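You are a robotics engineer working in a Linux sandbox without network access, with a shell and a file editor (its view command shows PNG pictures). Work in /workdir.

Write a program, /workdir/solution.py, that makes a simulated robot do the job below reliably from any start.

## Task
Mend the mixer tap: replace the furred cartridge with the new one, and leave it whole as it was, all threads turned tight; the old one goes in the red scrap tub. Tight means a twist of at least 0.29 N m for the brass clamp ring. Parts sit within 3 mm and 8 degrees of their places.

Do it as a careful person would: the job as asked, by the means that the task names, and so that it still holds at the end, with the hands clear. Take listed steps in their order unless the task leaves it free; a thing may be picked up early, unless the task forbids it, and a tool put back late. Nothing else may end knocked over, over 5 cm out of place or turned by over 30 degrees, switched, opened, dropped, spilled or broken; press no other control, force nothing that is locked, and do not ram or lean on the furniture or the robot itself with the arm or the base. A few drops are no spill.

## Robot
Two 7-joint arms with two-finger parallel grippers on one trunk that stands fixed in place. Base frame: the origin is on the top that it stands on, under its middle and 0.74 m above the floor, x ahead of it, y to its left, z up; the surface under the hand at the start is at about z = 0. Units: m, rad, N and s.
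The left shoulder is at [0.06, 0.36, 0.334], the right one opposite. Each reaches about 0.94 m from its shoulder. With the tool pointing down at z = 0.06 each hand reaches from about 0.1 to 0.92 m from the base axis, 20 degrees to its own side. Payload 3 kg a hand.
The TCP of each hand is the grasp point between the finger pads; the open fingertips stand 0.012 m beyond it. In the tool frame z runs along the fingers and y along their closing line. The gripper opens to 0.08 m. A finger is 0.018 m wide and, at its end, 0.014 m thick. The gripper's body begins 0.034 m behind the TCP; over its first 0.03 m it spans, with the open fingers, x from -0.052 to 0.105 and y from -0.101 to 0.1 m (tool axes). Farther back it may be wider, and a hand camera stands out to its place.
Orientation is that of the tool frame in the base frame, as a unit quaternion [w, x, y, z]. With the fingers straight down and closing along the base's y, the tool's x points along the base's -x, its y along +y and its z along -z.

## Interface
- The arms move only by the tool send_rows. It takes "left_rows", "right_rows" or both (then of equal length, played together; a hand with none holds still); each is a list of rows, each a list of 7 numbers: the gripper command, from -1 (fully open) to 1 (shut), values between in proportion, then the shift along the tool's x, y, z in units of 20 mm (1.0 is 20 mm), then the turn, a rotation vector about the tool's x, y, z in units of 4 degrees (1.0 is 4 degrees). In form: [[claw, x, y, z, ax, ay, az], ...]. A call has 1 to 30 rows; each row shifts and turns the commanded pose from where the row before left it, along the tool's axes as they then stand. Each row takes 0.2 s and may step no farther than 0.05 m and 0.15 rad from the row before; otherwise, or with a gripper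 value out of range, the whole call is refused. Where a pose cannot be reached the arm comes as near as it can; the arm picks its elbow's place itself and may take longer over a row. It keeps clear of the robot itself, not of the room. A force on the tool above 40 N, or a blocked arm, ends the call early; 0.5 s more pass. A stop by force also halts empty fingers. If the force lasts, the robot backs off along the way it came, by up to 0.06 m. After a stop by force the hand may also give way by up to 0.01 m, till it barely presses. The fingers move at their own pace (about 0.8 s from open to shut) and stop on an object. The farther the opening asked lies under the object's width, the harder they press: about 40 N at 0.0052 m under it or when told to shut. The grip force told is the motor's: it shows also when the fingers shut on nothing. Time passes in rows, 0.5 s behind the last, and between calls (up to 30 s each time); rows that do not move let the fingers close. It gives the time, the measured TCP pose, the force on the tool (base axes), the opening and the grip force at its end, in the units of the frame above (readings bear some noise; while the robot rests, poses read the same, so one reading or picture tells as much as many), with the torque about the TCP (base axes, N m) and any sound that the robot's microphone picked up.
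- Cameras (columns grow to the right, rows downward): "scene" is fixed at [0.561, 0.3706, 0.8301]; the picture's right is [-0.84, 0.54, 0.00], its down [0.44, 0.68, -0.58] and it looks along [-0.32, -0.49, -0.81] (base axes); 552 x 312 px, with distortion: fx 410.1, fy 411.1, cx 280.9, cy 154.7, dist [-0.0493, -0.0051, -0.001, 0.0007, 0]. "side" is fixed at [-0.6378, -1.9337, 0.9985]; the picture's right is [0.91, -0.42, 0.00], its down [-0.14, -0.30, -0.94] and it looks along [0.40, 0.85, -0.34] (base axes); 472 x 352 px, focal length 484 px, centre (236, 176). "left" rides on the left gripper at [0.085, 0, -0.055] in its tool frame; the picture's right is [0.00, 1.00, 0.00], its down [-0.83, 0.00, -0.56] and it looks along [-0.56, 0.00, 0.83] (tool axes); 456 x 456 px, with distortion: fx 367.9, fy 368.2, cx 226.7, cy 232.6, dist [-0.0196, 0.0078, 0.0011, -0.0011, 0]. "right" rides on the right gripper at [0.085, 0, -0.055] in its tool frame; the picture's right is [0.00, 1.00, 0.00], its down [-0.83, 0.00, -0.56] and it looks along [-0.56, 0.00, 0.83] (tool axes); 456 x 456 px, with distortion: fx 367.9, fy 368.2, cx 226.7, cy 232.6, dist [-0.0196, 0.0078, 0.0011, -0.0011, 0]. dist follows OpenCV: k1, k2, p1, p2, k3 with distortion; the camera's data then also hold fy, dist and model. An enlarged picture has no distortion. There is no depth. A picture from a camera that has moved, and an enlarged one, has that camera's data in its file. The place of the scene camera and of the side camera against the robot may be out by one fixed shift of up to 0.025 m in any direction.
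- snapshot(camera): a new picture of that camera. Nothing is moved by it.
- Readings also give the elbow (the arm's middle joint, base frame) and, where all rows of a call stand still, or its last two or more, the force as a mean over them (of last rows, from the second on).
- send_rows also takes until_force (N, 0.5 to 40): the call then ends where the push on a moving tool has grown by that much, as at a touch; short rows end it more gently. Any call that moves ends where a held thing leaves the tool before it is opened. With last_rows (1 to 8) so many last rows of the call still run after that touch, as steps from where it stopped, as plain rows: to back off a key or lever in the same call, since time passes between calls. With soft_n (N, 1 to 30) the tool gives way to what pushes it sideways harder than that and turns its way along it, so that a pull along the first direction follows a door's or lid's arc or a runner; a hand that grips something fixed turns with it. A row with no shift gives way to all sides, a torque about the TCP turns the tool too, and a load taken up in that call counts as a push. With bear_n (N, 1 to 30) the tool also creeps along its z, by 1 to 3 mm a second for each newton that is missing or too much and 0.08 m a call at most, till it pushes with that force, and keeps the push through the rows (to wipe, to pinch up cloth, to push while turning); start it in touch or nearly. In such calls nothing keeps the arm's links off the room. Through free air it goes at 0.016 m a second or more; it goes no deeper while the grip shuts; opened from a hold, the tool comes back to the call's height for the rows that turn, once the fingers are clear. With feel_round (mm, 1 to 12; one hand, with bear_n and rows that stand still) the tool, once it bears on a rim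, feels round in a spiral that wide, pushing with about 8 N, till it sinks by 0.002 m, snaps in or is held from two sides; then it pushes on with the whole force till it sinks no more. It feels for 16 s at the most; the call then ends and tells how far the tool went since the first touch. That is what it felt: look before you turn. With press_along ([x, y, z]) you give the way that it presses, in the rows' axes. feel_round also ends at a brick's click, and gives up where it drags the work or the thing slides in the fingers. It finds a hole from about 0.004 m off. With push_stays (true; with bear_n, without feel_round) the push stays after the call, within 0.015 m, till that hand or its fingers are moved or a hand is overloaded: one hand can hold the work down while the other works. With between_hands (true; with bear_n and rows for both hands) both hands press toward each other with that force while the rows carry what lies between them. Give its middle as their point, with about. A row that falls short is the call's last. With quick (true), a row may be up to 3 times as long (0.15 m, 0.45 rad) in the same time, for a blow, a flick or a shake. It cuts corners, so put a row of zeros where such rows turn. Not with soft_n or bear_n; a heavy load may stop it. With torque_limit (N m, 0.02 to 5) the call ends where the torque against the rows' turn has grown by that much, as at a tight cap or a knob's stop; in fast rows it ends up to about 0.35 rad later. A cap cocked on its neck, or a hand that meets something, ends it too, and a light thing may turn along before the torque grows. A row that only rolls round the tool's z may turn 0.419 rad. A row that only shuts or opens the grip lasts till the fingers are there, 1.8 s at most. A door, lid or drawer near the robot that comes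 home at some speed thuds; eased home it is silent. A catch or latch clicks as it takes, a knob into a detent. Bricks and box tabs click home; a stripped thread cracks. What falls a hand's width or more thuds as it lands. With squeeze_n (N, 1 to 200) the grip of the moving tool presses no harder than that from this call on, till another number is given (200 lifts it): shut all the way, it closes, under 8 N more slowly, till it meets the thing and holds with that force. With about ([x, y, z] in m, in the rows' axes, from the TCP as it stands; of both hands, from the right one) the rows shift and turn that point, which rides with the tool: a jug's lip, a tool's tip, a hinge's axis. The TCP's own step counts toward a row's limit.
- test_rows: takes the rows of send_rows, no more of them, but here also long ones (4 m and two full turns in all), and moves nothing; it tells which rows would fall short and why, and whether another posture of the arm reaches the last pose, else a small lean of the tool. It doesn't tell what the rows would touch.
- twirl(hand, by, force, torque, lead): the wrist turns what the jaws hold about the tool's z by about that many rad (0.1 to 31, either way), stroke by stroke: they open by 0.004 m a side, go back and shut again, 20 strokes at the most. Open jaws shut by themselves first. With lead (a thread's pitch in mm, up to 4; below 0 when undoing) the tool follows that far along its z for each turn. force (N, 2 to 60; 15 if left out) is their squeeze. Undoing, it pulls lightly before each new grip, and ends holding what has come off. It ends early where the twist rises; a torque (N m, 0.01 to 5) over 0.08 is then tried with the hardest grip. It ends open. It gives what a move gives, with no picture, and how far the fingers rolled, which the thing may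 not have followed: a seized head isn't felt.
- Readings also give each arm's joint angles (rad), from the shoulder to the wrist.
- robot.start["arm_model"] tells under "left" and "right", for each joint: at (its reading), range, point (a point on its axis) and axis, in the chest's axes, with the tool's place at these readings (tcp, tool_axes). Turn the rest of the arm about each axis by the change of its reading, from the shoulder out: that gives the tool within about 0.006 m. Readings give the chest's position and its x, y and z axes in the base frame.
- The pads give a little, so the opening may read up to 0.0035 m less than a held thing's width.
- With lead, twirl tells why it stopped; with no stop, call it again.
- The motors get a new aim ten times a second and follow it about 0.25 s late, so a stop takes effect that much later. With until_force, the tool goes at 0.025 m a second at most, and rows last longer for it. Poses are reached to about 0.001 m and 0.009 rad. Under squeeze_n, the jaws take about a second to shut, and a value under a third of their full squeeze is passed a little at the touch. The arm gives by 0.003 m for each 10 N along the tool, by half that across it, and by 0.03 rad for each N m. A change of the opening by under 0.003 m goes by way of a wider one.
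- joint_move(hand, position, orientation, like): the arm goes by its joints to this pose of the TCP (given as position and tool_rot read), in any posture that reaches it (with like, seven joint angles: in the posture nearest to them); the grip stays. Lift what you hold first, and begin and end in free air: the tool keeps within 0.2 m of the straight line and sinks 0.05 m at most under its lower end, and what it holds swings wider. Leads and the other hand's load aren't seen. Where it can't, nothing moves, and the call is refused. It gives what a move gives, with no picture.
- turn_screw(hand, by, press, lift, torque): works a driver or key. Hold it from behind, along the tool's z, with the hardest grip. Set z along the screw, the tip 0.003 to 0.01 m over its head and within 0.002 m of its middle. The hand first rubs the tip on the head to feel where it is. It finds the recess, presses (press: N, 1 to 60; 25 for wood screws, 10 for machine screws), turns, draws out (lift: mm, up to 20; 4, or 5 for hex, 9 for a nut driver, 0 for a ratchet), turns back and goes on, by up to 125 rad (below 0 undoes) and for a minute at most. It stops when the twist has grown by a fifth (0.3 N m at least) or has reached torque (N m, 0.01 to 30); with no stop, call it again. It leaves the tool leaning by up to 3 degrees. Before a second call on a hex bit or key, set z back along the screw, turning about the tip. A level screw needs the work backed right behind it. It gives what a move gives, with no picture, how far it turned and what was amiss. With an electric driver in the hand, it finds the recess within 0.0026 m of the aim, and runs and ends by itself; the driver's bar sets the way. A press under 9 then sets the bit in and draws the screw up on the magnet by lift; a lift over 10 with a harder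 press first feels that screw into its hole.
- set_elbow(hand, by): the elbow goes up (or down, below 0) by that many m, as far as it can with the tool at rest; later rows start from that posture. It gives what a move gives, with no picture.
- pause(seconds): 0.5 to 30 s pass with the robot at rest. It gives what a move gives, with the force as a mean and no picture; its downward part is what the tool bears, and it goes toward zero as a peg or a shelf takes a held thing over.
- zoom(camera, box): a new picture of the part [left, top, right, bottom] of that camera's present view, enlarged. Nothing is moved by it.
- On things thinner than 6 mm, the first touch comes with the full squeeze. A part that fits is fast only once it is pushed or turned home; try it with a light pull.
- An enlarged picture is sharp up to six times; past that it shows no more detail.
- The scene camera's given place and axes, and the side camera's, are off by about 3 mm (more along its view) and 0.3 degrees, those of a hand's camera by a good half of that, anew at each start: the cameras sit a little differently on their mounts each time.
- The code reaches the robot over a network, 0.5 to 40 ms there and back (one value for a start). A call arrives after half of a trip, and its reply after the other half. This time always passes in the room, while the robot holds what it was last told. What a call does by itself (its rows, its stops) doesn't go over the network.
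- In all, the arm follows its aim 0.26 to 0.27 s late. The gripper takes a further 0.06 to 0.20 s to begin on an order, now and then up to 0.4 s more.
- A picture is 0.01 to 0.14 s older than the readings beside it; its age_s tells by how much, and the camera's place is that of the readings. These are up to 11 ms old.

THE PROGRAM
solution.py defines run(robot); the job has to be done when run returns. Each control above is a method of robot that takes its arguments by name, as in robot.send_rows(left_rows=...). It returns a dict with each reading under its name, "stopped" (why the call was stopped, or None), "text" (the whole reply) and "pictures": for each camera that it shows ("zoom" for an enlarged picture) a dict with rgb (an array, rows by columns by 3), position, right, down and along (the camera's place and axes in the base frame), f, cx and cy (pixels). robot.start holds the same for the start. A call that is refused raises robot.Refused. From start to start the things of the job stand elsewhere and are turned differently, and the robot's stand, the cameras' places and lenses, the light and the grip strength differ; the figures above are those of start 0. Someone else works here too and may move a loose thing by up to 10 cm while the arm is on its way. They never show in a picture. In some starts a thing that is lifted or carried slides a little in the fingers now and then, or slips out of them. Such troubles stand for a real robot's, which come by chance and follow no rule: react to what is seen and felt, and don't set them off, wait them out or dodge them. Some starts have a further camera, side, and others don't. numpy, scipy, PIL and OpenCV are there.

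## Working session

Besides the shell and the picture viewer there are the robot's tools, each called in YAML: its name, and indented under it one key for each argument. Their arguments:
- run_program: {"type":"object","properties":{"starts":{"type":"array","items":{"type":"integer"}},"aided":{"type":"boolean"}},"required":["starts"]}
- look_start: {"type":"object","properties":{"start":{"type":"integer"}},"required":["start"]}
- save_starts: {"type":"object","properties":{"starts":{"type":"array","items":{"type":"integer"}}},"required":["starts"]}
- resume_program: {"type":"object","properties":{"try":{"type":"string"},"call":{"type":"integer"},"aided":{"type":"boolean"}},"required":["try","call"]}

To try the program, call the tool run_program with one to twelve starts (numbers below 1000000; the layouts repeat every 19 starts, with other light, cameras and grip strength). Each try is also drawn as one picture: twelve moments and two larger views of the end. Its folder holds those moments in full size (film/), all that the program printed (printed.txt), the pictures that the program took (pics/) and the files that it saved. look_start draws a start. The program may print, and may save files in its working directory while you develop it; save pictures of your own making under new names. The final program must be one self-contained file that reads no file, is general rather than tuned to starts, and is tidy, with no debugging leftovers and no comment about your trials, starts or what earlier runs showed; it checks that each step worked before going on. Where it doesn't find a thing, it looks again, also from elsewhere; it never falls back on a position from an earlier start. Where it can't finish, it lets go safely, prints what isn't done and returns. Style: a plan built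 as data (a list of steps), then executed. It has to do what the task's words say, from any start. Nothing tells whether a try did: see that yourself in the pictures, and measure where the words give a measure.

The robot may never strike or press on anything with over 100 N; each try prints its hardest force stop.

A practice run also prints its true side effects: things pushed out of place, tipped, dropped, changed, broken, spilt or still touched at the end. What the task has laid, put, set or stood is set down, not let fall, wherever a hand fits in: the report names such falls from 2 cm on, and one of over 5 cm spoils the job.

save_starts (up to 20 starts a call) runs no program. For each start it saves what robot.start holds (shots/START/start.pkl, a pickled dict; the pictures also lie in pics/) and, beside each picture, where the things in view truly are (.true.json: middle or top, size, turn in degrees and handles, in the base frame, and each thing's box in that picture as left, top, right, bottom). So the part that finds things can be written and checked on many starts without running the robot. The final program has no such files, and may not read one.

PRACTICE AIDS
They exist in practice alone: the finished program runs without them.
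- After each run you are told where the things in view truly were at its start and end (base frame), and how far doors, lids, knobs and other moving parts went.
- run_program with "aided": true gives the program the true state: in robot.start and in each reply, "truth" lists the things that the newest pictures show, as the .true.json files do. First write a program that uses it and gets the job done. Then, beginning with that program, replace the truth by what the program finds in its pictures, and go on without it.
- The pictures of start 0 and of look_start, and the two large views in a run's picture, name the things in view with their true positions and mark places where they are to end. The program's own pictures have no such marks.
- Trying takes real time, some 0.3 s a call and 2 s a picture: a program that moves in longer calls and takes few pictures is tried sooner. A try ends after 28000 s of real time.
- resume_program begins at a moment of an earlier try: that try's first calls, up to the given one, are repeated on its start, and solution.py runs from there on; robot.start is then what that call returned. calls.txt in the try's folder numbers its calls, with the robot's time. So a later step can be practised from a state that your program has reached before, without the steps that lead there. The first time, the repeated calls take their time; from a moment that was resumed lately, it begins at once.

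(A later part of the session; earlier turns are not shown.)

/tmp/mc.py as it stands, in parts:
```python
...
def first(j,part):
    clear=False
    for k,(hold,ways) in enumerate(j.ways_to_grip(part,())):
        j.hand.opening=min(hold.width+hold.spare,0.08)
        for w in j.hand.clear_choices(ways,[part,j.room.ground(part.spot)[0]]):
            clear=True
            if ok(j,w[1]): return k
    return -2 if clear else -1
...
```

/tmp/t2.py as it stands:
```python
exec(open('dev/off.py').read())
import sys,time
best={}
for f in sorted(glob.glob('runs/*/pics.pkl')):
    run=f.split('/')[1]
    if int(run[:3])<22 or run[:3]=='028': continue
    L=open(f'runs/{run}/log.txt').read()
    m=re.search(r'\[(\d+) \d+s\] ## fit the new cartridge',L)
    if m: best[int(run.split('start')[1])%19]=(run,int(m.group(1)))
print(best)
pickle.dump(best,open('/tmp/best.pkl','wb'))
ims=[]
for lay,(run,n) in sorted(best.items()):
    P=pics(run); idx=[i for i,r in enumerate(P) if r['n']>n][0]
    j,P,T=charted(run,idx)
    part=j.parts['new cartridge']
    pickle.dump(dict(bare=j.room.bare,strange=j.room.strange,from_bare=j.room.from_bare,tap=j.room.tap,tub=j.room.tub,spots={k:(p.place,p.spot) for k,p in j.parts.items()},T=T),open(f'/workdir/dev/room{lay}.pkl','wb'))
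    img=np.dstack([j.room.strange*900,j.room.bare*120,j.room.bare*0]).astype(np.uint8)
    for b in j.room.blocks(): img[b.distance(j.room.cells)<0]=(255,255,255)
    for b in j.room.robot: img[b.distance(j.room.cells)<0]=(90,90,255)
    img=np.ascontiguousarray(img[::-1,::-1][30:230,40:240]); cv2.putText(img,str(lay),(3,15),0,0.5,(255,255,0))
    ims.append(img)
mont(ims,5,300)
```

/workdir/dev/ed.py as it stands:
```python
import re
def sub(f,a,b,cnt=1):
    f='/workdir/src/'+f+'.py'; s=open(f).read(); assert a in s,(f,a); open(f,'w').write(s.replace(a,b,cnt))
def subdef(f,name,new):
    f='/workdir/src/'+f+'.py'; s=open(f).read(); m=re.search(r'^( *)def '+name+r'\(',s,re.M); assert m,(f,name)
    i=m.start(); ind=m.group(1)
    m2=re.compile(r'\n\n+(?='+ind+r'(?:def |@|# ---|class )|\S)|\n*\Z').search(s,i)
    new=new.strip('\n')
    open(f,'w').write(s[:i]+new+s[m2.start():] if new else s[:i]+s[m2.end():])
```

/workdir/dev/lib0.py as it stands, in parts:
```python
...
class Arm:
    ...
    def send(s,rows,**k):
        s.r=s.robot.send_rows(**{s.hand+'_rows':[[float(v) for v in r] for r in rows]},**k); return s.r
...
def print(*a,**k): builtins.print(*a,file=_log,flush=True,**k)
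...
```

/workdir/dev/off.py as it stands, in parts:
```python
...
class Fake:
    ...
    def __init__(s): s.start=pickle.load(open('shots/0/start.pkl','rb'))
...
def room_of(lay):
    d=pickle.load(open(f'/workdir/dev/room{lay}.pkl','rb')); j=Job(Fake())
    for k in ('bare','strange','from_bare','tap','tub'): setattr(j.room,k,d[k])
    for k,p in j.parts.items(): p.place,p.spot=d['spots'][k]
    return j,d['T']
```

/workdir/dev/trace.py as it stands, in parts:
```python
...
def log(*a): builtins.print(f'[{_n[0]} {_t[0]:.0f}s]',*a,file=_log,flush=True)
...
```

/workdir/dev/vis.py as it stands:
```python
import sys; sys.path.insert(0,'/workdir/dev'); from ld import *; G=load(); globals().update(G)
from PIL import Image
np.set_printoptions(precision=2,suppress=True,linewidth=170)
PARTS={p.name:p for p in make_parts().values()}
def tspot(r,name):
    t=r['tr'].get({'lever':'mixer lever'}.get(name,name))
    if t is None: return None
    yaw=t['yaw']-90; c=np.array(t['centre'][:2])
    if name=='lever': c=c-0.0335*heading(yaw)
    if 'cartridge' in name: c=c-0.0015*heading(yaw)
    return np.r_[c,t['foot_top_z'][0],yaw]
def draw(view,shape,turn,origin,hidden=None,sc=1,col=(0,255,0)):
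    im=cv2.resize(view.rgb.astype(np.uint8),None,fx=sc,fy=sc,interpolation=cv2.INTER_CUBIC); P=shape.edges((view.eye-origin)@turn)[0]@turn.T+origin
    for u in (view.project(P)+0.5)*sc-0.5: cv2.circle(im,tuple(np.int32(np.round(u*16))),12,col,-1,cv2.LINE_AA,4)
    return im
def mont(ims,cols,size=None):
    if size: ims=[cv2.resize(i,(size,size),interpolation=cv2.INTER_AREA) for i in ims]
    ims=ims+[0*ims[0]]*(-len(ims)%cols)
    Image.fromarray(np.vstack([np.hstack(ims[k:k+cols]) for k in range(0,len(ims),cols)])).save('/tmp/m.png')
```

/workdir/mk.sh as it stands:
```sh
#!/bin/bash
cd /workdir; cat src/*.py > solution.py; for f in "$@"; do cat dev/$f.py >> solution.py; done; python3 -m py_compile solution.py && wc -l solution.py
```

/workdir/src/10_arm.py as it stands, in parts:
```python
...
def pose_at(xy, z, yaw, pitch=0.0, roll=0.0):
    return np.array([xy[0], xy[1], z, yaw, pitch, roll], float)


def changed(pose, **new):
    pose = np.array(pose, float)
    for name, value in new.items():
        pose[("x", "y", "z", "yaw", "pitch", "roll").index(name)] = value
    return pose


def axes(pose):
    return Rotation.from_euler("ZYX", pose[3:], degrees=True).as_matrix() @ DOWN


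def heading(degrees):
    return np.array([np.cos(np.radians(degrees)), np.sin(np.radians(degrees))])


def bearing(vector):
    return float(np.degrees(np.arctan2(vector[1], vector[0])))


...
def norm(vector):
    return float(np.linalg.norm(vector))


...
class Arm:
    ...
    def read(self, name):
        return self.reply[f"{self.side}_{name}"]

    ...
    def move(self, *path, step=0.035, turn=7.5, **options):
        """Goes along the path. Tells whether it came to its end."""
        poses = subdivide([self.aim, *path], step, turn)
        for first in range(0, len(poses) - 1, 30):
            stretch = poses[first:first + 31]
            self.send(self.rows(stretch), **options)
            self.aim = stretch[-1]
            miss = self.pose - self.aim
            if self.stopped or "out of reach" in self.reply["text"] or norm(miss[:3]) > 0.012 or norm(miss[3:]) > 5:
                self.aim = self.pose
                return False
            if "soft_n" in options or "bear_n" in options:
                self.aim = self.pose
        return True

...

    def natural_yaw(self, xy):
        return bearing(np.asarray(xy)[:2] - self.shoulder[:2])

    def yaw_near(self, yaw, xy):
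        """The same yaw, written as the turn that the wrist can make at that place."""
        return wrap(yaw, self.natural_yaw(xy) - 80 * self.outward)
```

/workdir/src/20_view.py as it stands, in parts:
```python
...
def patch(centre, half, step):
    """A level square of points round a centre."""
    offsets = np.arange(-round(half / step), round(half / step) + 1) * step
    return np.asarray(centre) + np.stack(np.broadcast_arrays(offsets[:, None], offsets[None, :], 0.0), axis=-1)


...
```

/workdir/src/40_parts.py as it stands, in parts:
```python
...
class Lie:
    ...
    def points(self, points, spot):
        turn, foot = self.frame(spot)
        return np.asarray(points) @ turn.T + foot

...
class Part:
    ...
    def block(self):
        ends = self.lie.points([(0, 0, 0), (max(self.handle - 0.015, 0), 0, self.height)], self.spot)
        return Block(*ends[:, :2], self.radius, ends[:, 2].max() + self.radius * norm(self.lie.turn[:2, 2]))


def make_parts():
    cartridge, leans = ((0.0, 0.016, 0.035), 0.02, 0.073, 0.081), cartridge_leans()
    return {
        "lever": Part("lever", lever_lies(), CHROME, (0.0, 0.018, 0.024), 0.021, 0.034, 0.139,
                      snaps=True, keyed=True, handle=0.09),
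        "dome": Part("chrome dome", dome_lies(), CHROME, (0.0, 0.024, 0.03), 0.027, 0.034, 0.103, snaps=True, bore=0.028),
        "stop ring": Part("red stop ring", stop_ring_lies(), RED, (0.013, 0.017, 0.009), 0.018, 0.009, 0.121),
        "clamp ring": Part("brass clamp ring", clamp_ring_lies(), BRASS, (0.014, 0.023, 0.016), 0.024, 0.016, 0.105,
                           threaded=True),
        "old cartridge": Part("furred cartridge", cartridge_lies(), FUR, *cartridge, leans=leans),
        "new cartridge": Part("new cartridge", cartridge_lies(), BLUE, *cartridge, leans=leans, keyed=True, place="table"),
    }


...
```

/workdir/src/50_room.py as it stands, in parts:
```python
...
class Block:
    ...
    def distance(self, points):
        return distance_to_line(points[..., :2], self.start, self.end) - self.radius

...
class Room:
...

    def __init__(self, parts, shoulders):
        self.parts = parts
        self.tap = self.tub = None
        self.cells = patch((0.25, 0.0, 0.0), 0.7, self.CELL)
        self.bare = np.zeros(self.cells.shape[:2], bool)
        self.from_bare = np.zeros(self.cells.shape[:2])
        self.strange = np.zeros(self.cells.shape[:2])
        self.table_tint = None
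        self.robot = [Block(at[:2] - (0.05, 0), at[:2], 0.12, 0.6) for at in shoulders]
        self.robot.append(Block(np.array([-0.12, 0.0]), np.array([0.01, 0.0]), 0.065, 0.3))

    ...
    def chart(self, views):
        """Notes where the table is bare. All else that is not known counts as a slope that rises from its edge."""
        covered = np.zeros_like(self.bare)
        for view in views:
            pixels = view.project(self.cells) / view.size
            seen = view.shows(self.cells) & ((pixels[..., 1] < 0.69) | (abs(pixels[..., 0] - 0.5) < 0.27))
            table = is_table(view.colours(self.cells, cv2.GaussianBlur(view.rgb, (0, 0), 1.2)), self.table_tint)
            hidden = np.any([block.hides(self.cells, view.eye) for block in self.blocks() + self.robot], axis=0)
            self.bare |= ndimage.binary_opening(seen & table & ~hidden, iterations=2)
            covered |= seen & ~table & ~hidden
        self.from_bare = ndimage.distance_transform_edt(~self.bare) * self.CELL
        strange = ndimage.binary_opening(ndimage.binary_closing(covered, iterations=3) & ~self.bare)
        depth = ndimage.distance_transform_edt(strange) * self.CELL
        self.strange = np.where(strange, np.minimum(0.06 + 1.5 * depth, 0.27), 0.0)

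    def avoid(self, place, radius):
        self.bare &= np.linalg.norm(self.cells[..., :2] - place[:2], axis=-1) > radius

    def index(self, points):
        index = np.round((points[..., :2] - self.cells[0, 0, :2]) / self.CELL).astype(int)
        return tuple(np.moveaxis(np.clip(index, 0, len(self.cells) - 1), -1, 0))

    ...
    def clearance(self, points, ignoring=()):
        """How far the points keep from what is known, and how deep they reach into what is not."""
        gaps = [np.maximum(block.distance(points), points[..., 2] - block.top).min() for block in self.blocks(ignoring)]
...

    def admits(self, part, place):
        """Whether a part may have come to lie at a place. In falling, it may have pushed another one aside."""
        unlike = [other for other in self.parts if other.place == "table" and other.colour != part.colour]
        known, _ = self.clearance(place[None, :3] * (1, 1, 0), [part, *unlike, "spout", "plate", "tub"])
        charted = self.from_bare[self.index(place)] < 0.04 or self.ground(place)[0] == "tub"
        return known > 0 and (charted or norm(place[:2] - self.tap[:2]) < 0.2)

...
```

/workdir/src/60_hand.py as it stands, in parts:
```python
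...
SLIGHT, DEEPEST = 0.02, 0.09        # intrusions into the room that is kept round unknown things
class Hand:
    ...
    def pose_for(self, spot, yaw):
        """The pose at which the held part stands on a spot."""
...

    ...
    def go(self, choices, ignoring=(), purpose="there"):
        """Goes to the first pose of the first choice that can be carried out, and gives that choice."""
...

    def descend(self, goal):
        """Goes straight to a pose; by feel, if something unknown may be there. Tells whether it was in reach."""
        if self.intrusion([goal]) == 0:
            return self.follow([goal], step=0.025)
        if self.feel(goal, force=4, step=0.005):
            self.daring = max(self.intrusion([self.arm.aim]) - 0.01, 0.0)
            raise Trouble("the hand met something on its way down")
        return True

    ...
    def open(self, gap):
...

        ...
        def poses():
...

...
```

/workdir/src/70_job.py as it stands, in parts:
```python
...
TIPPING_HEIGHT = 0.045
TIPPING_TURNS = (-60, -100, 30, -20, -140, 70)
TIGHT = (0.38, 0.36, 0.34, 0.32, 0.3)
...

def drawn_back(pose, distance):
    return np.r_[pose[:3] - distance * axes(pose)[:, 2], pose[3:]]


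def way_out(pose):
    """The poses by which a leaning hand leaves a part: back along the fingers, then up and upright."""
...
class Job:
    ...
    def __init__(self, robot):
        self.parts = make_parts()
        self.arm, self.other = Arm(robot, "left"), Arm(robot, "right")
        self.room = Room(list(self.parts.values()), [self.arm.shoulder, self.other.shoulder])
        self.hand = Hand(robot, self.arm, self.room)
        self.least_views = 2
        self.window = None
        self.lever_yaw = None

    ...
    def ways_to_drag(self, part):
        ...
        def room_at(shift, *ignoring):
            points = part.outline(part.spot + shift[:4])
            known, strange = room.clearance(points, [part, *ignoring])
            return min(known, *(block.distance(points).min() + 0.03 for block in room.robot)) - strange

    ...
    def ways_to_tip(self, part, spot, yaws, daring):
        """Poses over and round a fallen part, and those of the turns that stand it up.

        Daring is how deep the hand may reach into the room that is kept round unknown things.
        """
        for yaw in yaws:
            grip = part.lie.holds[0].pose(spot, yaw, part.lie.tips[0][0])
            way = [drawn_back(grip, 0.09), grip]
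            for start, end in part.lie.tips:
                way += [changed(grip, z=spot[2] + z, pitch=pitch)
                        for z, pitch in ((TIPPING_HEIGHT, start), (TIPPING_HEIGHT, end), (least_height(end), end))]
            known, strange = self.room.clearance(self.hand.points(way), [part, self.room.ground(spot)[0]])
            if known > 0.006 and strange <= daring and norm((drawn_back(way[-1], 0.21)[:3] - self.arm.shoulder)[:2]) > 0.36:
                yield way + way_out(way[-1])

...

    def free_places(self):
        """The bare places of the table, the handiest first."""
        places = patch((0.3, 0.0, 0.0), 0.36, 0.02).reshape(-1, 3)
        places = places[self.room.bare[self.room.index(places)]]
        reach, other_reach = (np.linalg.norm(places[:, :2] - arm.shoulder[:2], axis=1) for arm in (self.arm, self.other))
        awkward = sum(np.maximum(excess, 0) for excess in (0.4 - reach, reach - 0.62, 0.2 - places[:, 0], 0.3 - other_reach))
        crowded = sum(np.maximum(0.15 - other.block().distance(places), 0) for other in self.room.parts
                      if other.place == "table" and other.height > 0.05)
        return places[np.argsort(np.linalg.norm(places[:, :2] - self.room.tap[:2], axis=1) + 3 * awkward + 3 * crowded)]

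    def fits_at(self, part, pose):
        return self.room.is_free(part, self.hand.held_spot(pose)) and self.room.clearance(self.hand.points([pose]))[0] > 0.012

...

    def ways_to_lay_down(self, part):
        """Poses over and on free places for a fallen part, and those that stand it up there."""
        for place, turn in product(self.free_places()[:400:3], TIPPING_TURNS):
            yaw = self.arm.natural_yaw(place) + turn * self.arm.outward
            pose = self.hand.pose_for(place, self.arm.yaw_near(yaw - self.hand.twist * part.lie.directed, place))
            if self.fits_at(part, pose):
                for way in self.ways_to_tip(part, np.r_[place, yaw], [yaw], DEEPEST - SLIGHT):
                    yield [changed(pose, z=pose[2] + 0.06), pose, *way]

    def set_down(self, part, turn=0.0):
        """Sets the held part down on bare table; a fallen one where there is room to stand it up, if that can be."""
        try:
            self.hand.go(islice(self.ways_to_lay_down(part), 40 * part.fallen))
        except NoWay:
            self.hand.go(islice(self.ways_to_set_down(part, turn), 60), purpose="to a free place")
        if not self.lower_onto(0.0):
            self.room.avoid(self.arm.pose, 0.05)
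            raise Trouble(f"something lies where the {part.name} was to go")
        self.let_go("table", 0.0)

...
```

View /tmp/m.png

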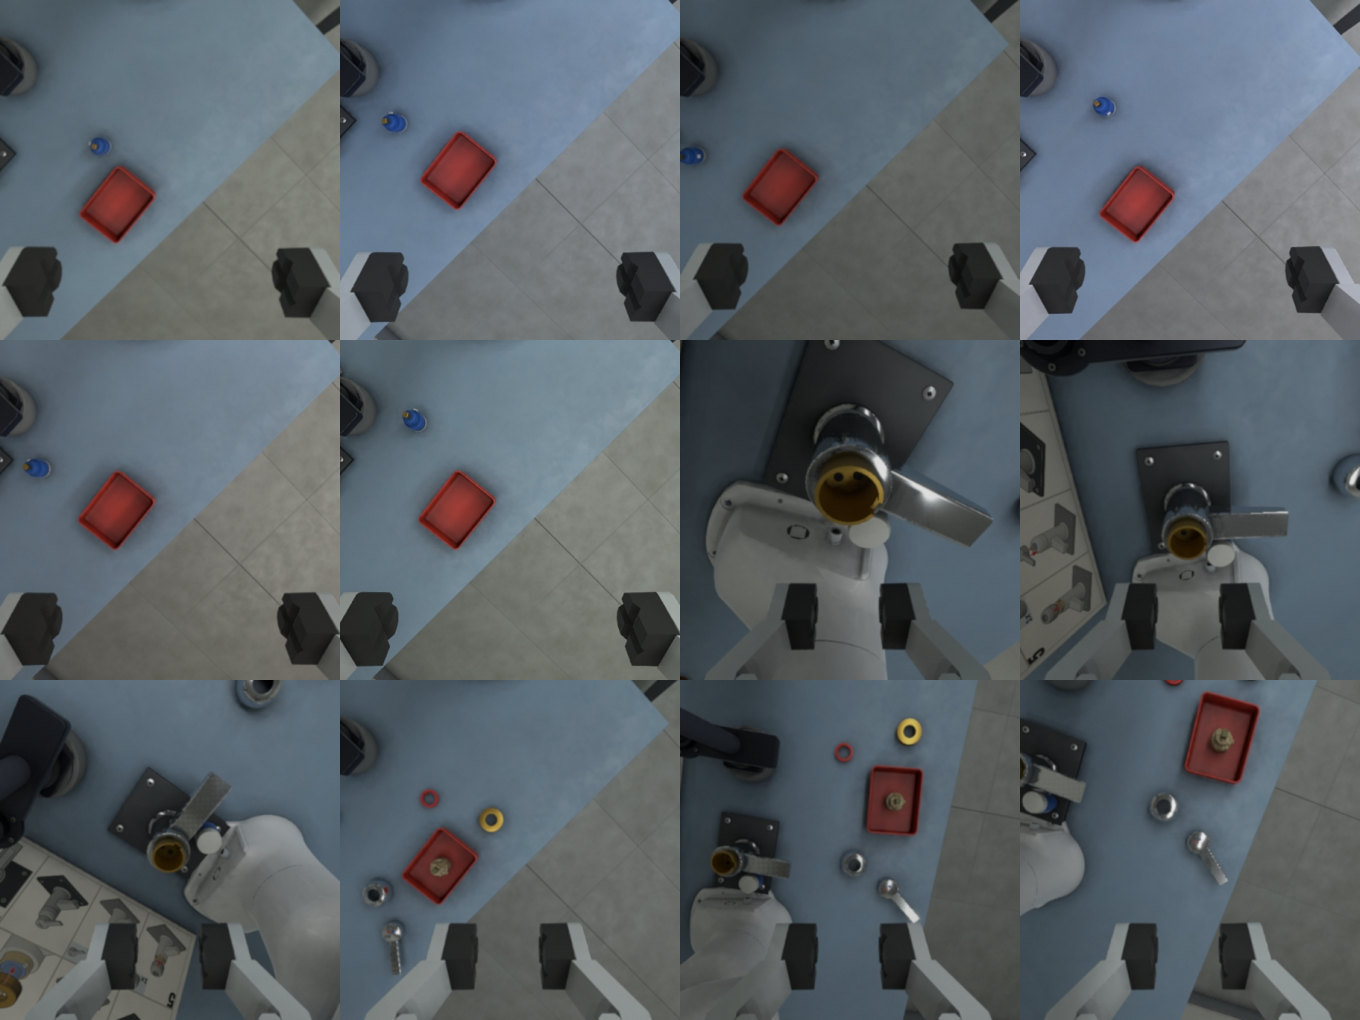

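```bash
cd /workdir; cp -r src src_038; cat > /tmp/t5.py <<'E'
exec(open('dev/off.py').read())
L=[l for l in open('runs/028_start3/log.txt') if 'test:' not in l][-7:]
j,T=room_of(0); part=j.parts['clamp ring']; part.lie=part.lies[1]; turns=(-140,-110,-80,-50,-20,20,50,80,110)
rows=[]
for l,y in zip(L,np.arange(0.45,-0.31,-0.125)):
    cells=re.findall(r'\d\.\d\d:(.{9})',l)
    for c,x in zip(cells,np.arange(0.15,0.56,0.1)):
        for ch,t in zip(c,turns):
            if ch==' ': continue
            yaw=j.arm.natural_yaw((x,y))+t
            a,b=pose_at((x,y),0.02,yaw,-25),pose_at((x,y),0.025,yaw,57)
            pts=j.hand.points([a,b])
            d=[bl.distance(pts).min() for bl in j.room.robot]
            w=[norm((drawn_back(p,0.21)[:3]-j.arm.shoulder)[:2]) for p in (a,b)]
            rows.append((ch,round(x,2),round(y,2),t,*np.round(d,2).tolist(),*np.round(w,2).tolist()))
for ch in '#npo?j':
    R=[r for r in rows if r[0]==ch and r[3]<80]; print(ch,len(R))
    if ch=='#': A=np.array([r[4:] for r in R]); print(np.sort(A,0)[[0,1,2,4,8,-8,-4,-2,-1]])
    else: print(' '.join(str(r[1:]).replace(' ','') for r in R[:40]))
E
python3 /tmp/t5.py
```

```text
# 112
[[-0.05 -0.07 -0.06  0.29  0.2 ]
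 [-0.03 -0.06 -0.06  0.31  0.23]
 [-0.02 -0.03 -0.05  0.32  0.24]
 [ 0.03 -0.01 -0.05  0.32  0.29]
 [ 0.06 -0.01  0.01  0.34  0.34]
 [ 0.35  0.62  0.43  0.7   0.73]
 [ 0.4   0.67  0.47  0.76  0.74]
 [ 0.46  0.69  0.5   0.8   0.76]
 [ 0.47  0.7   0.51  0.8   0.78]]
n 25
(np.float64(0.35),np.float64(0.45),-110,0.04,0.48,0.24,0.34,0.29) (np.float64(0.35),np.float64(0.45),-80,0.05,0.5,0.31,0.3,0.38) (np.float64(0.35),np.float64(0.45),-50,0.01,0.59,0.37,0.26,0.44) (np.float64(0.35),np.float64(0.45),-20,0.05,0.59,0.33,0.22,0.47) (np.float64(0.35),np.float64(0.45),20,0.05,0.58,0.36,0.22,0.47) (np.float64(0.35),np.float64(0.45),50,0.01,0.61,0.37,0.26,0.44) (np.float64(0.35),np.float64(0.32),-140,-0.06,0.36,0.14,0.36,0.19) (np.float64(0.35),np.float64(0.32),-110,0.03,0.37,0.15,0.33,0.28) (np.float64(0.35),np.float64(0.32),-80,0.04,0.36,0.18,0.29,0.37) (np.float64(0.35),np.float64(0.32),-50,-0.0,0.4,0.27,0.24,0.43) (np.float64(0.35),np.float64(0.32),-20,0.04,0.5,0.25,0.21,0.46) (np.float64(0.35),np.float64(0.32),20,0.04,0.45,0.25,0.21,0.46) (np.float64(0.35),np.float64(0.32),50,-0.0,0.47,0.28,0.24,0.43) (np.float64(0.35),np.float64(0.2),-50,0.04,0.25,0.18,0.28,0.46) (np.float64(0.35),np.float64(0.2),-20,0.08,0.34,0.19,0.25,0.5) (np.float64(0.35),np.float64(0.2),20,0.08,0.36,0.16,0.25,0.5) (np.float64(0.15),np.float64(0.08),-50,0.01,0.07,-0.06,0.25,0.43) (np.float64(0.15),np.float64(0.08),-20,0.05,0.06,-0.02,0.22,0.47) (np.float64(0.15),np.float64(0.08),20,0.05,0.1,-0.01,0.22,0.47) (np.float64(0.15),np.float64(0.08),50,0.01,0.19,-0.06,0.25,0.43) (np.float64(0.25),np.float64(0.08),-20,0.09,0.1,0.08,0.26,0.51) (np.float64(0.25),np.float64(0.08),20,0.09,0.22,0.02,0.26,0.51) (np.float64(0.15),np.float64(-0.05),50,0.13,0.08,-0.05,0.37,0.55) (np.float64(0.15),np.float64(-0.18),50,0.25,-0.02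,0.03,0.49,0.67) (np.float64(0.25),np.float64(-0.3),-20,0.42,-0.03,0.15,0.6,0.85)
p 17
(np.float64(0.15),np.float64(0.08),-140,-0.07,0.17,-0.02,0.37,0.2) (np.float64(0.15),np.float64(0.08),-110,0.03,0.19,-0.06,0.34,0.29) (np.float64(0.15),np.float64(0.08),-80,0.05,0.1,-0.06,0.3,0.37) (np.float64(0.25),np.float64(0.08),-110,0.07,0.14,-0.05,0.38,0.33) (np.float64(0.15),np.float64(-0.05),-140,0.05,0.05,-0.06,0.49,0.31) (np.float64(0.15),np.float64(-0.05),-110,0.14,0.08,-0.06,0.46,0.4) (np.float64(0.15),np.float64(-0.05),-80,0.16,-0.01,-0.06,0.41,0.48) (np.float64(0.15),np.float64(-0.05),-50,0.13,-0.05,-0.02,0.37,0.55) (np.float64(0.15),np.float64(-0.05),-20,0.16,-0.06,-0.02,0.34,0.59) (np.float64(0.15),np.float64(-0.18),-110,0.25,-0.03,-0.06,0.58,0.51) (np.float64(0.15),np.float64(-0.18),-80,0.28,-0.11,0.04,0.53,0.6) (np.float64(0.15),np.float64(-0.18),20,0.28,-0.07,0.03,0.46,0.71) (np.float64(0.25),np.float64(-0.18),-80,0.31,-0.11,0.08,0.56,0.62) (np.float64(0.25),np.float64(-0.18),-50,0.27,-0.11,0.11,0.52,0.69) (np.float64(0.35),np.float64(-0.18),-80,0.35,-0.03,0.15,0.6,0.66) (np.float64(0.35),np.float64(-0.3),-110,0.43,-0.08,0.15,0.76,0.68) (np.float64(0.35),np.float64(-0.3),-80,0.46,-0.07,0.24,0.71,0.77)
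o 17
(np.float64(0.15),np.float64(-0.18),-140,0.17,-0.05,-0.06,0.61,0.42) (np.float64(0.15),np.float64(-0.18),-50,0.25,-0.11,0.03,0.49,0.67) (np.float64(0.15),np.float64(-0.18),-20,0.28,-0.11,-0.01,0.46,0.71) (np.float64(0.25),np.float64(-0.18),-20,0.3,-0.06,0.06,0.49,0.74) (np.float64(0.15),np.float64(-0.3),-140,0.29,-0.12,0.01,0.74,0.54) (np.float64(0.15),np.float64(-0.3),-110,0.37,-0.11,0.06,0.7,0.63) (np.float64(0.15),np.float64(-0.3),-80,0.41,-0.12,0.15,0.66,0.72) (np.float64(0.15),np.float64(-0.3),-50,0.37,-0.12,0.11,0.61,0.79) (np.float64(0.15),np.float64(-0.3),-20,0.4,-0.1,0.1,0.58,0.83) (np.float64(0.15),np.float64(-0.3),20,0.4,-0.11,0.14,0.58,0.83) (np.float64(0.15),np.float64(-0.3),50,0.37,-0.12,0.11,0.61,0.79) (np.float64(0.25),np.float64(-0.3),-140,0.31,-0.09,0.06,0.76,0.56) (np.float64(0.25),np.float64(-0.3),-110,0.39,-0.11,0.09,0.72,0.65) (np.float64(0.25),np.float64(-0.3),-80,0.43,-0.12,0.19,0.68,0.74) (np.float64(0.25),np.float64(-0.3),-50,0.39,-0.11,0.17,0.63,0.81) (np.float64(0.25),np.float64(-0.3),20,0.42,-0.06,0.19,0.6,0.85) (np.float64(0.25),np.float64(-0.3),50,0.39,-0.08,0.17,0.63,0.81)
? 29
(np.float64(0.55),np.float64(-0.05),-20,0.37,0.34,0.31,0.56,0.81) (np.float64(0.55),np.float64(-0.05),20,0.37,0.29,0.35,0.56,0.81) (np.float64(0.35),np.float64(-0.18),-20,0.34,0.06,0.15,0.53,0.78) (np.float64(0.35),np.float64(-0.18),20,0.34,0.08,0.19,0.53,0.78) (np.float64(0.45),np.float64(-0.18),-50,0.37,0.09,0.27,0.61,0.79) (np.float64(0.45),np.float64(-0.18),-20,0.4,0.18,0.24,0.58,0.83) (np.float64(0.45),np.float64(-0.18),20,0.4,0.14,0.28,0.58,0.83) (np.float64(0.45),np.float64(-0.18),50,0.37,0.15,0.27,0.61,0.79) (np.float64(0.55),np.float64(-0.18),-50,0.43,0.21,0.36,0.67,0.85) (np.float64(0.55),np.float64(-0.18),-20,0.46,0.28,0.33,0.64,0.89) (np.float64(0.55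),np.float64(-0.18),20,0.46,0.23,0.37,0.64,0.89) (np.float64(0.55),np.float64(-0.18),50,0.43,0.26,0.36,0.67,0.85) (np.float64(0.35),np.float64(-0.3),-50,0.43,-0.02,0.24,0.67,0.85) (np.float64(0.35),np.float64(-0.3),-20,0.46,0.07,0.22,0.64,0.89) (np.float64(0.35),np.float64(-0.3),20,0.46,0.01,0.26,0.64,0.89) (np.float64(0.35),np.float64(-0.3),50,0.43,0.03,0.24,0.67,0.85) (np.float64(0.45),np.float64(-0.3),-140,0.39,0.01,0.2,0.84,0.64) (np.float64(0.45),np.float64(-0.3),-80,0.51,0.01,0.32,0.76,0.82) (np.float64(0.45),np.float64(-0.3),-50,0.47,0.1,0.32,0.71,0.89) (np.float64(0.45),np.float64(-0.3),-20,0.5,0.15,0.3,0.68,0.93) (np.float64(0.45),np.float64(-0.3),20,0.5,0.1,0.34,0.68,0.93) (np.float64(0.45),np.float64(-0.3),50,0.47,0.14,0.32,0.71,0.89) (np.float64(0.55),np.float64(-0.3),-140,0.45,0.11,0.29,0.89,0.7) (np.float64(0.55),np.float64(-0.3),-110,0.52,0.11,0.31,0.86,0.78) (np.float64(0.55),np.float64(-0.3),-80,0.56,0.12,0.4,0.81,0.87) (np.float64(0.55),np.float64(-0.3),-50,0.53,0.21,0.4,0.77,0.94) (np.float64(0.55),np.float64(-0.3),-20,0.56,0.24,0.38,0.74,0.99) (np.float64(0.55),np.float64(-0.3),20,0.56,0.2,0.42,0.74,0.99) (np.float64(0.55),np.float64(-0.3),50,0.53,0.24,0.4,0.77,0.94)
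j 3
(np.float64(0.45),np.float64(0.32),-20,0.13,0.54,0.32,0.31,0.56) (np.float64(0.35),np.float64(0.2),50,0.04,0.34,0.2,0.28,0.46) (np.float64(0.25),np.float64(0.08),50,0.05,0.2,0.05,0.29,0.48)
```

```bash
cd /workdir; cat > /tmp/e1.py <<'E'
exec(open('dev/ed.py').read())
sub('50_room','''    def __init__(self, parts, shoulders):
        self.parts = parts
''','''    def __init__(self, parts, shoulders, free_air):
        self.parts, self.free_air = parts, free_air
''')
sub('50_room','''        self.strange = np.zeros(self.cells.shape[:2])
''','''        self.from_edge = np.ones(self.cells.shape[:2])
        self.strange = np.zeros(self.cells.shape[:2])
''')
sub('50_room','''        strange = ndimage.binary_opening(ndimage.binary_closing(covered, iterations=3) & ~self.bare)
''','''        self.find_edge()
        strange = ndimage.binary_closing(covered, iterations=3) & ~self.bare & (self.from_edge > 0.005)
        strange = ndimage.binary_opening(strange)
''')
sub('50_room','''    def avoid(self''','''    def find_edge(self):
        """Notes the table's edge: a long straight border of the bare top, with free air and no wall beyond it."""
        hull = cv2.convexHull(np.float32(self.cells[self.bare][:, :2]))
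        corners = cv2.approxPolyDP(hull, 0.006, True).reshape(-1, 2)
        for start, end in zip(corners, np.roll(corners, -1, axis=0)):
            inward = heading(bearing(end - start) + 90)
            straight = np.mean(self.from_bare[self.index(np.linspace(start, end, 50))] < 0.012) > 0.9
            if straight and norm(end - start) > 0.6 and (self.free_air[:2] - start) @ inward < 0:
                self.from_edge = (self.cells[..., :2] - start) @ inward

    def avoid(self''')
sub('70_job','''[self.arm.shoulder, self.other.shoulder])''','''[self.arm.shoulder, self.other.shoulder], self.arm.pose)''')
sub('70_job','''TIPPING_TURNS = (-60, -100, 30, -20, -140, 70)''','''TIPPING_TURNS = (-60, -80, -100, -40, 30, 50, -20, 10, -120, -140)''')
subdef('70_job','free_places','''
    def free_places(self):
        """The bare places of the table, the handiest first."""
        room, places = self.room, patch((0.3, 0.06, 0.0), 0.42, 0.02).reshape(-1, 3)
        places = places[room.bare[room.index(places)]]
        reach, other_reach, from_tap = (np.linalg.norm(places[:, :2] - at[:2], axis=1)
                                        for at in (self.arm.shoulder, self.other.shoulder, room.tap))
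        drawbacks = [0.4 - reach, reach - 0.62, 0.2 - places[:, 0], 0.3 - other_reach, 0.12 - room.from_edge[room.index(places)]]
        drawbacks += [0.15 - part.block().distance(places) for part in room.parts if part.place == "table" and part.height > 0.05]
        return places[np.argsort(from_tap + 3 * np.maximum(drawbacks, 0).sum(axis=0))]
''')
subdef('70_job','ways_to_lay_down','''
    def ways_to_lay_down(self, part):
        """Poses over and on free places for a fallen part, and those that stand it up there; the roomiest first."""
        ways = []
        for place, turn in product(self.free_places(), TIPPING_TURNS * part.fallen):
            yaw = self.arm.natural_yaw(place) + turn * self.arm.outward
            pose = self.hand.pose_for(place, self.arm.yaw_near(yaw - self.hand.twist * part.lie.directed, place))
            if self.room.from_edge[self.room.index(place)] > 0.07 and self.fits_at(part, pose):
                ways += [[changed(pose, z=pose[2] + 0.06), pose, *way]
                         for way in self.ways_to_tip(part, np.r_[place, yaw], [yaw], DEEPEST - SLIGHT)]
        return sorted(ways, key=lambda way: -min(self.hand.leeway(way), 0.025))
''')
sub('70_job','self.hand.go(islice(self.ways_to_lay_down(part), 40 * part.fallen))','self.hand.go(self.ways_to_lay_down(part)[:50])')
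sub('70_job','''            if known > 0.006 and strange <= daring and norm((drawn_back(way[-1], 0.21)[:3] - self.arm.shoulder)[:2]) > 0.36:''','''            if known > 0.006 and strange <= daring and self.arm.stretch(way[-1]) > 0.36:''')
sub('10_arm','''    def natural_yaw(self''','''    def stretch(self, pose):
        """How far from the shoulder the wrist is at a pose, as seen from above."""
        return norm((drawn_back(pose, 0.21)[:3] - self.shoulder)[:2])

    def natural_yaw(self''')
sub('10_arm','''            stretch = poses[first:first + 31]
            self.send(self.rows(stretch), **options)
            self.aim = stretch[-1]''','''            leg = poses[first:first + 31]
            self.send(self.rows(leg), **options)
            self.aim = leg[-1]''')
subdef('70_job','drawn_back','')
sub('10_arm','''def heading(''','''def drawn_back(pose, distance):
    return np.r_[pose[:3] - distance * axes(pose)[:, 2], pose[3:]]


def heading(''')
sub('60_hand','''    def descend(self''','''    def leeway(self, poses):
        """How far the hand keeps from things, from the robot itself and from the limits of its reach."""
        points, stretches = self.points(poses), [self.arm.stretch(pose) for pose in poses]
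        known, strange = self.room.clearance(points)
        return min(known, self.room.from_robot(points), min(stretches) - 0.29, 0.77 - max(stretches)) - strange

    def descend(self''')
sub('50_room','''    def admits(self''','''    def from_robot(self, points):
        return min(block.distance(points).min() for block in self.robot)

    def admits(self''')
sub('70_job','min(known, *(block.distance(points).min() + 0.03 for block in room.robot)) - strange','min(known, room.from_robot(points) + 0.03) - strange')
E
python3 /tmp/e1.py; ./mk.sh; sed -i 's/from_bare=j.room.from_bare,/from_bare=j.room.from_bare,from_edge=j.room.from_edge,/' /tmp/t2.py; sed -i "s/'from_bare','tap'/'from_bare','from_edge','tap'/" dev/off.py; python3 /tmp/t2.py >/dev/null; cat > /tmp/t3.py <<'E'
exec(open('dev/off.py').read())
import time
for lay in range(19):
    j,T=room_of(lay); part=j.parts['new cartridge']; part.lie=part.lies[1]; part.place='hand'
    h=j.hand; h.held=part; h.opening=0.034; h.foot=np.array([0.011,0,0.018]); h.twist=0; h.pitch=0
    t=time.time(); W=list(j.ways_to_lay_down(part)); t=time.time()-t
    c=np.array([h.leeway(w) for w in W])
    print(lay,len(W),(c>0.01).sum(),(c>0.024).sum(),round(t,1),c[:2].round(3).tolist(),[w[1][[0,1,3]].round(2).tolist() for w in W[:3]])
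E
python3 /tmp/t3.py
```

```text
2064 solution.py
0 1004 2 0 10.1 [0.016, 0.013] [[0.45, 0.45, 61.88], [0.45, 0.43, 58.96], [0.37, 0.47, -58.21]]
1 1124 3 0 8.9 [0.016, 0.015] [[0.38, 0.27, -94.06], [0.38, 0.25, -97.38], [0.38, 0.29, -90.64]]
2 455 0 0 5.1 [-0.016, -0.016] [[0.34, 0.25, -99.68], [0.35, 0.45, -60.36], [0.34, 0.27, -95.97]]
3 1204 13 2 11.0 [0.028, 0.032] [[0.47, 0.43, 58.52], [0.4, 0.47, -80.57], [0.4, 0.45, -83.62]]
4 654 0 0 5.9 [-0.01, -0.01] [[0.34, 0.23, -103.22], [0.34, 0.19, -109.77], [0.34, 0.21, -106.59]]
5 468 0 0 6.3 [-0.008, -0.01] [[0.42, 0.47, 65.51], [0.4, 0.49, 69.43], [0.4, 0.47, 66.38]]
6 785 1 0 6.6 [0.011, 0.008] [[0.38, 0.29, -90.64], [0.38, 0.31, -87.14], [0.38, 0.27, -94.06]]
7 924 7 0 8.9 [0.018, 0.016] [[0.39, 0.47, -59.45], [0.45, 0.45, 61.88], [0.47, 0.43, 58.52]]
8 490 0 0 5.5 [-0.011, -0.016] [[0.34, 0.23, -103.22], [0.34, 0.25, -99.68], [0.35, 0.45, -60.36]]
9 1100 18 0 10.0 [0.023, 0.022] [[0.39, 0.47, -59.45], [0.47, 0.43, 58.52], [0.41, 0.47, -60.57]]
10 702 0 0 8.9 [0.009, 0.007] [[0.37, 0.47, -58.21], [0.41, 0.47, -40.57], [0.39, 0.47, -59.45]]
11 465 0 0 5.3 [-0.011, -0.016] [[0.34, 0.23, -103.22], [0.34, 0.25, -99.68], [0.35, 0.45, -60.36]]
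12 1275 4 0 10.9 [0.018, 0.016] [[0.39, 0.47, -59.45], [0.45, 0.45, 61.88], [0.47, 0.43, 58.52]]
13 1358 9 0 11.8 [0.021, 0.018] [[0.47, 0.43, 58.52], [0.43, 0.45, -44.49], [0.49, 0.41, 35.43]]
14 988 5 1 8.8 [0.025, 0.018] [[0.47, 0.43, 58.52], [0.4, 0.45, -83.62], [0.45, 0.45, 61.88]]
15 938 1 0 8.6 [0.016, 0.008] [[0.45, 0.45, 61.88], [0.4, 0.45, -83.62], [0.42, 0.47, 65.51]]
16 778 2 0 8.8 [0.016, 0.012] [[0.45, 0.45, 61.88], [0.47, 0.43, 58.52], [0.45, 0.43, 58.96]]
17 1505 0 0 10.8 [0.008, 0.008] [[0.45, 0.45, 61.88], [0.49, -0.21, -151.85], [0.42, 0.47, 65.51]]
18 808 25 14 9.8 [0.028, 0.028] [[0.51, 0.37, 49.99], [0.47, 0.39, 52.85], [0.49, 0.39, 52.71]]
```

View /tmp/m.png

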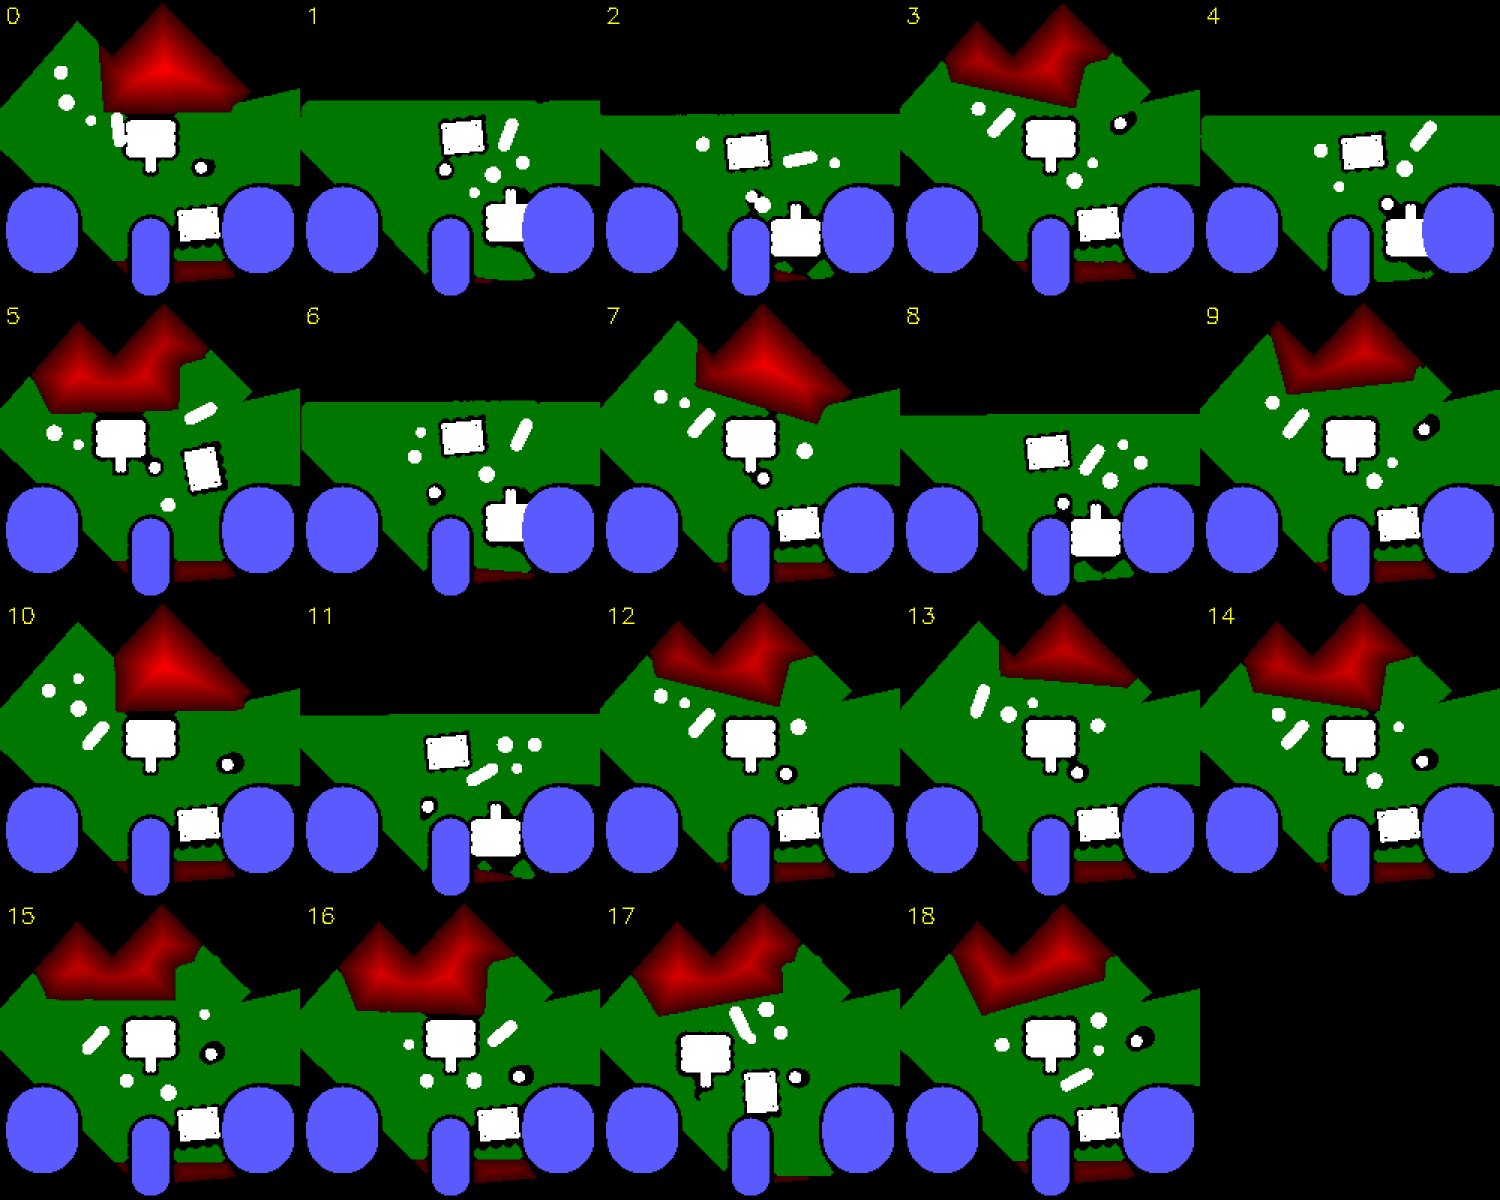

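```bash
cd /workdir; cat > /tmp/t6.py <<'E'
exec(open('dev/off.py').read())
for lay in range(19):
    j,T=room_of(lay)
    print(lay,{k:(t['centre'],t['size']) for k,t in T.items() if k not in PARTS and k not in('mixer lever','red scrap tub','mixer tap') and 'tap' not in k})
for lay in (2,4,5,8,11,7):
    j,T=room_of(lay); part=j.parts['new cartridge']; part.lie=part.lies[1]; part.place='hand'
    h=j.hand; h.held=part; h.opening=0.034; h.foot=np.array([0.011,0,0.018]); h.twist=0; h.pitch=0
    W=[w for w in j.ways_to_lay_down(part) if w[1][1]<0.37]; R=[]
    for w in W:
        p=h.points(w); s=[j.arm.stretch(q) for q in w]; k,st=j.room.clearance(p)
        R.append((min(k,j.room.from_robot(p)+0.02,min(s)-0.265,0.8-max(s))-st,*w[1][:2],w[1][3]-j.arm.natural_yaw(w[1]),k,j.room.from_robot(p),min(s),max(s),st))
    R=np.array(sorted(R,reverse=True)); np.set_printoptions(precision=3); print(lay,(R[:,0]>0).sum(),(R[:,0]>0.01).sum()); print(R[:5])
E
python3 /tmp/t6.py
```

```text
0 {'leaflet': ([0.524, -0.058, 0.133], [0.42, 0.193, 0.265])}
1 {'leaflet': ([-0.225, -0.171, 0.133], [0.42, 0.193, 0.265])}
2 {'leaflet': ([-0.231, -0.23, 0.133], [0.42, 0.193, 0.265])}
3 {'leaflet': ([0.579, 0.107, 0.133], [0.42, 0.193, 0.265]), 'little shampoo bottle': ([0.435, 0.58, 0.036], [0.03, 0.03, 0.072])}
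4 {'leaflet': ([-0.238, -0.164, 0.133], [0.42, 0.193, 0.265])}
5 {'leaflet': ([0.523, 0.119, 0.133], [0.42, 0.193, 0.265]), 'little shampoo bottle': ([0.435, 0.68, 0.036], [0.03, 0.03, 0.072])}
6 {'leaflet': ([-0.204, -0.277, 0.133], [0.42, 0.193, 0.265])}
7 {'leaflet': ([0.54, -0.044, 0.133], [0.42, 0.193, 0.265]), 'little shampoo bottle': ([0.435, 0.58, 0.036], [0.03, 0.03, 0.072])}
8 {'leaflet': ([-0.262, -0.186, 0.133], [0.42, 0.193, 0.265])}
9 {'leaflet': ([0.602, 0.012, 0.133], [0.42, 0.193, 0.265]), 'little shampoo bottle': ([0.435, 0.58, 0.036], [0.03, 0.03, 0.072])}
10 {'leaflet': ([0.53, -0.093, 0.133], [0.42, 0.193, 0.265])}
11 {'leaflet': ([-0.2, -0.142, 0.133], [0.42, 0.193, 0.265])}
12 {'leaflet': ([0.589, 0.084, 0.133], [0.42, 0.193, 0.265])}
13 {'leaflet': ([0.622, -0.052, 0.133], [0.42, 0.193, 0.265]), 'little shampoo bottle': ([0.435, 0.58, 0.036], [0.03, 0.03, 0.072])}
14 {'leaflet': ([0.556, 0.099, 0.133], [0.42, 0.193, 0.265]), 'little shampoo bottle': ([0.435, 0.58, 0.036], [0.03, 0.03, 0.072])}
15 {'leaflet': ([0.565, 0.126, 0.133], [0.42, 0.193, 0.265]), 'little shampoo bottle': ([0.435, 0.58, 0.036], [0.03, 0.03, 0.072])}
16 {'leaflet': ([0.52, 0.096, 0.133], [0.42, 0.193, 0.265])}
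17 {'little body lotion bottle': ([0.31, -1.07, 0.036], [0.03, 0.03, 0.072]), 'white dental kit': ([0.39, -1.07, 0.013], [0.17, 0.024, 0.026]), 'blue dental kit': ([0.45, -1.07, 0.013], [0.17, 0.024, 0.026]), 'little bath gel bottle': ([0.22, -1.14, 0.036], [0.03, 0.03, 0.072]), 'leaflet': ([0.547, 0.119, 0.133], [0.42, 0.193, 0.265])}
18 {'leaflet': ([0.567, 0.051, 0.133], [0.42, 0.193, 0.265]), 'little shampoo bottle': ([0.435, 0.58, 0.036], [0.03, 0.03, 0.072])}
2 0 0
[[ -0.005   0.34    0.309 -77.821   0.02    0.029   0.28    0.394   0.02 ]
 [ -0.007   0.341   0.329 -77.804   0.027   0.027   0.278   0.392   0.02 ]
 [ -0.007   0.343   0.369 -77.804   0.037   0.027   0.278   0.392   0.02 ]
 [ -0.008   0.342   0.349 -77.799   0.029   0.026   0.277   0.391   0.02 ]
 [ -0.01    0.339   0.269 -77.883   0.009   0.037   0.288   0.4     0.02 ]]
4 2 0
[[  0.006   0.338   0.249 -77.926   0.026   0.043   0.294   0.406   0.02 ]
 [  0.003   0.339   0.269 -77.883   0.027   0.037   0.288   0.4     0.02 ]
 [ -0.002   0.34    0.289 -77.847   0.036   0.032   0.283   0.396   0.02 ]
 [ -0.005   0.34    0.309 -77.821   0.038   0.029   0.28    0.394   0.02 ]
 [ -0.007   0.341   0.329 -77.804   0.044   0.027   0.278   0.392   0.02 ]]
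5 0 0
[[ -0.014   0.47   -0.284 -99.187   0.009  -0.007   0.756   0.794   0.02 ]
 [ -0.062   0.512  -0.268 -79.198   0.012   0.054   0.761   0.843   0.02 ]
 [ -0.063   0.071   0.094 -57.952   0.028  -0.063   0.226   0.425   0.02 ]
 [ -0.063   0.109   0.074  48.336  -0.006  -0.063   0.227   0.465   0.02 ]
 [ -0.063   0.112   0.093 -57.997   0.012  -0.063   0.232   0.43    0.02 ]]
8 1 0
[[  0.003   0.339   0.269 -77.883   0.025   0.037   0.288   0.4     0.02 ]
 [ -0.002   0.34    0.289 -77.847   0.031   0.032   0.283   0.396   0.02 ]
 [ -0.003   0.338   0.249 -77.926   0.017   0.043   0.294   0.406   0.02 ]
 [ -0.005   0.34    0.309 -77.821   0.042   0.029   0.28    0.394   0.02 ]
 [ -0.007   0.341   0.329 -77.804   0.047   0.027   0.278   0.392   0.02 ]]
11 1 0
[[  0.003   0.339   0.269 -77.883   0.025   0.037   0.288   0.4     0.02 ]
 [ -0.002   0.34    0.289 -77.847   0.031   0.032   0.283   0.396   0.02 ]
 [ -0.002   0.338   0.249 -77.926   0.018   0.043   0.294   0.406   0.02 ]
 [ -0.005   0.34    0.309 -77.821   0.042   0.029   0.28    0.394   0.02 ]
 [ -0.007   0.341   0.329 -77.804   0.047   0.027   0.278   0.392   0.02 ]]
7 4 2
[[  0.015   0.628   0.287  49.157   0.035   0.256   0.499   0.734   0.02 ]
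 [  0.015   0.608   0.308  49.123   0.035   0.234   0.477   0.712   0.02 ]
 [  0.007   0.608   0.287  49.127   0.028   0.236   0.48    0.715   0.021]
 [  0.004   0.568   0.333 -39.204   0.024   0.189   0.418   0.692   0.02 ]
 [ -0.001   0.548   0.353 -39.17    0.018   0.168   0.398   0.672   0.02 ]]
```

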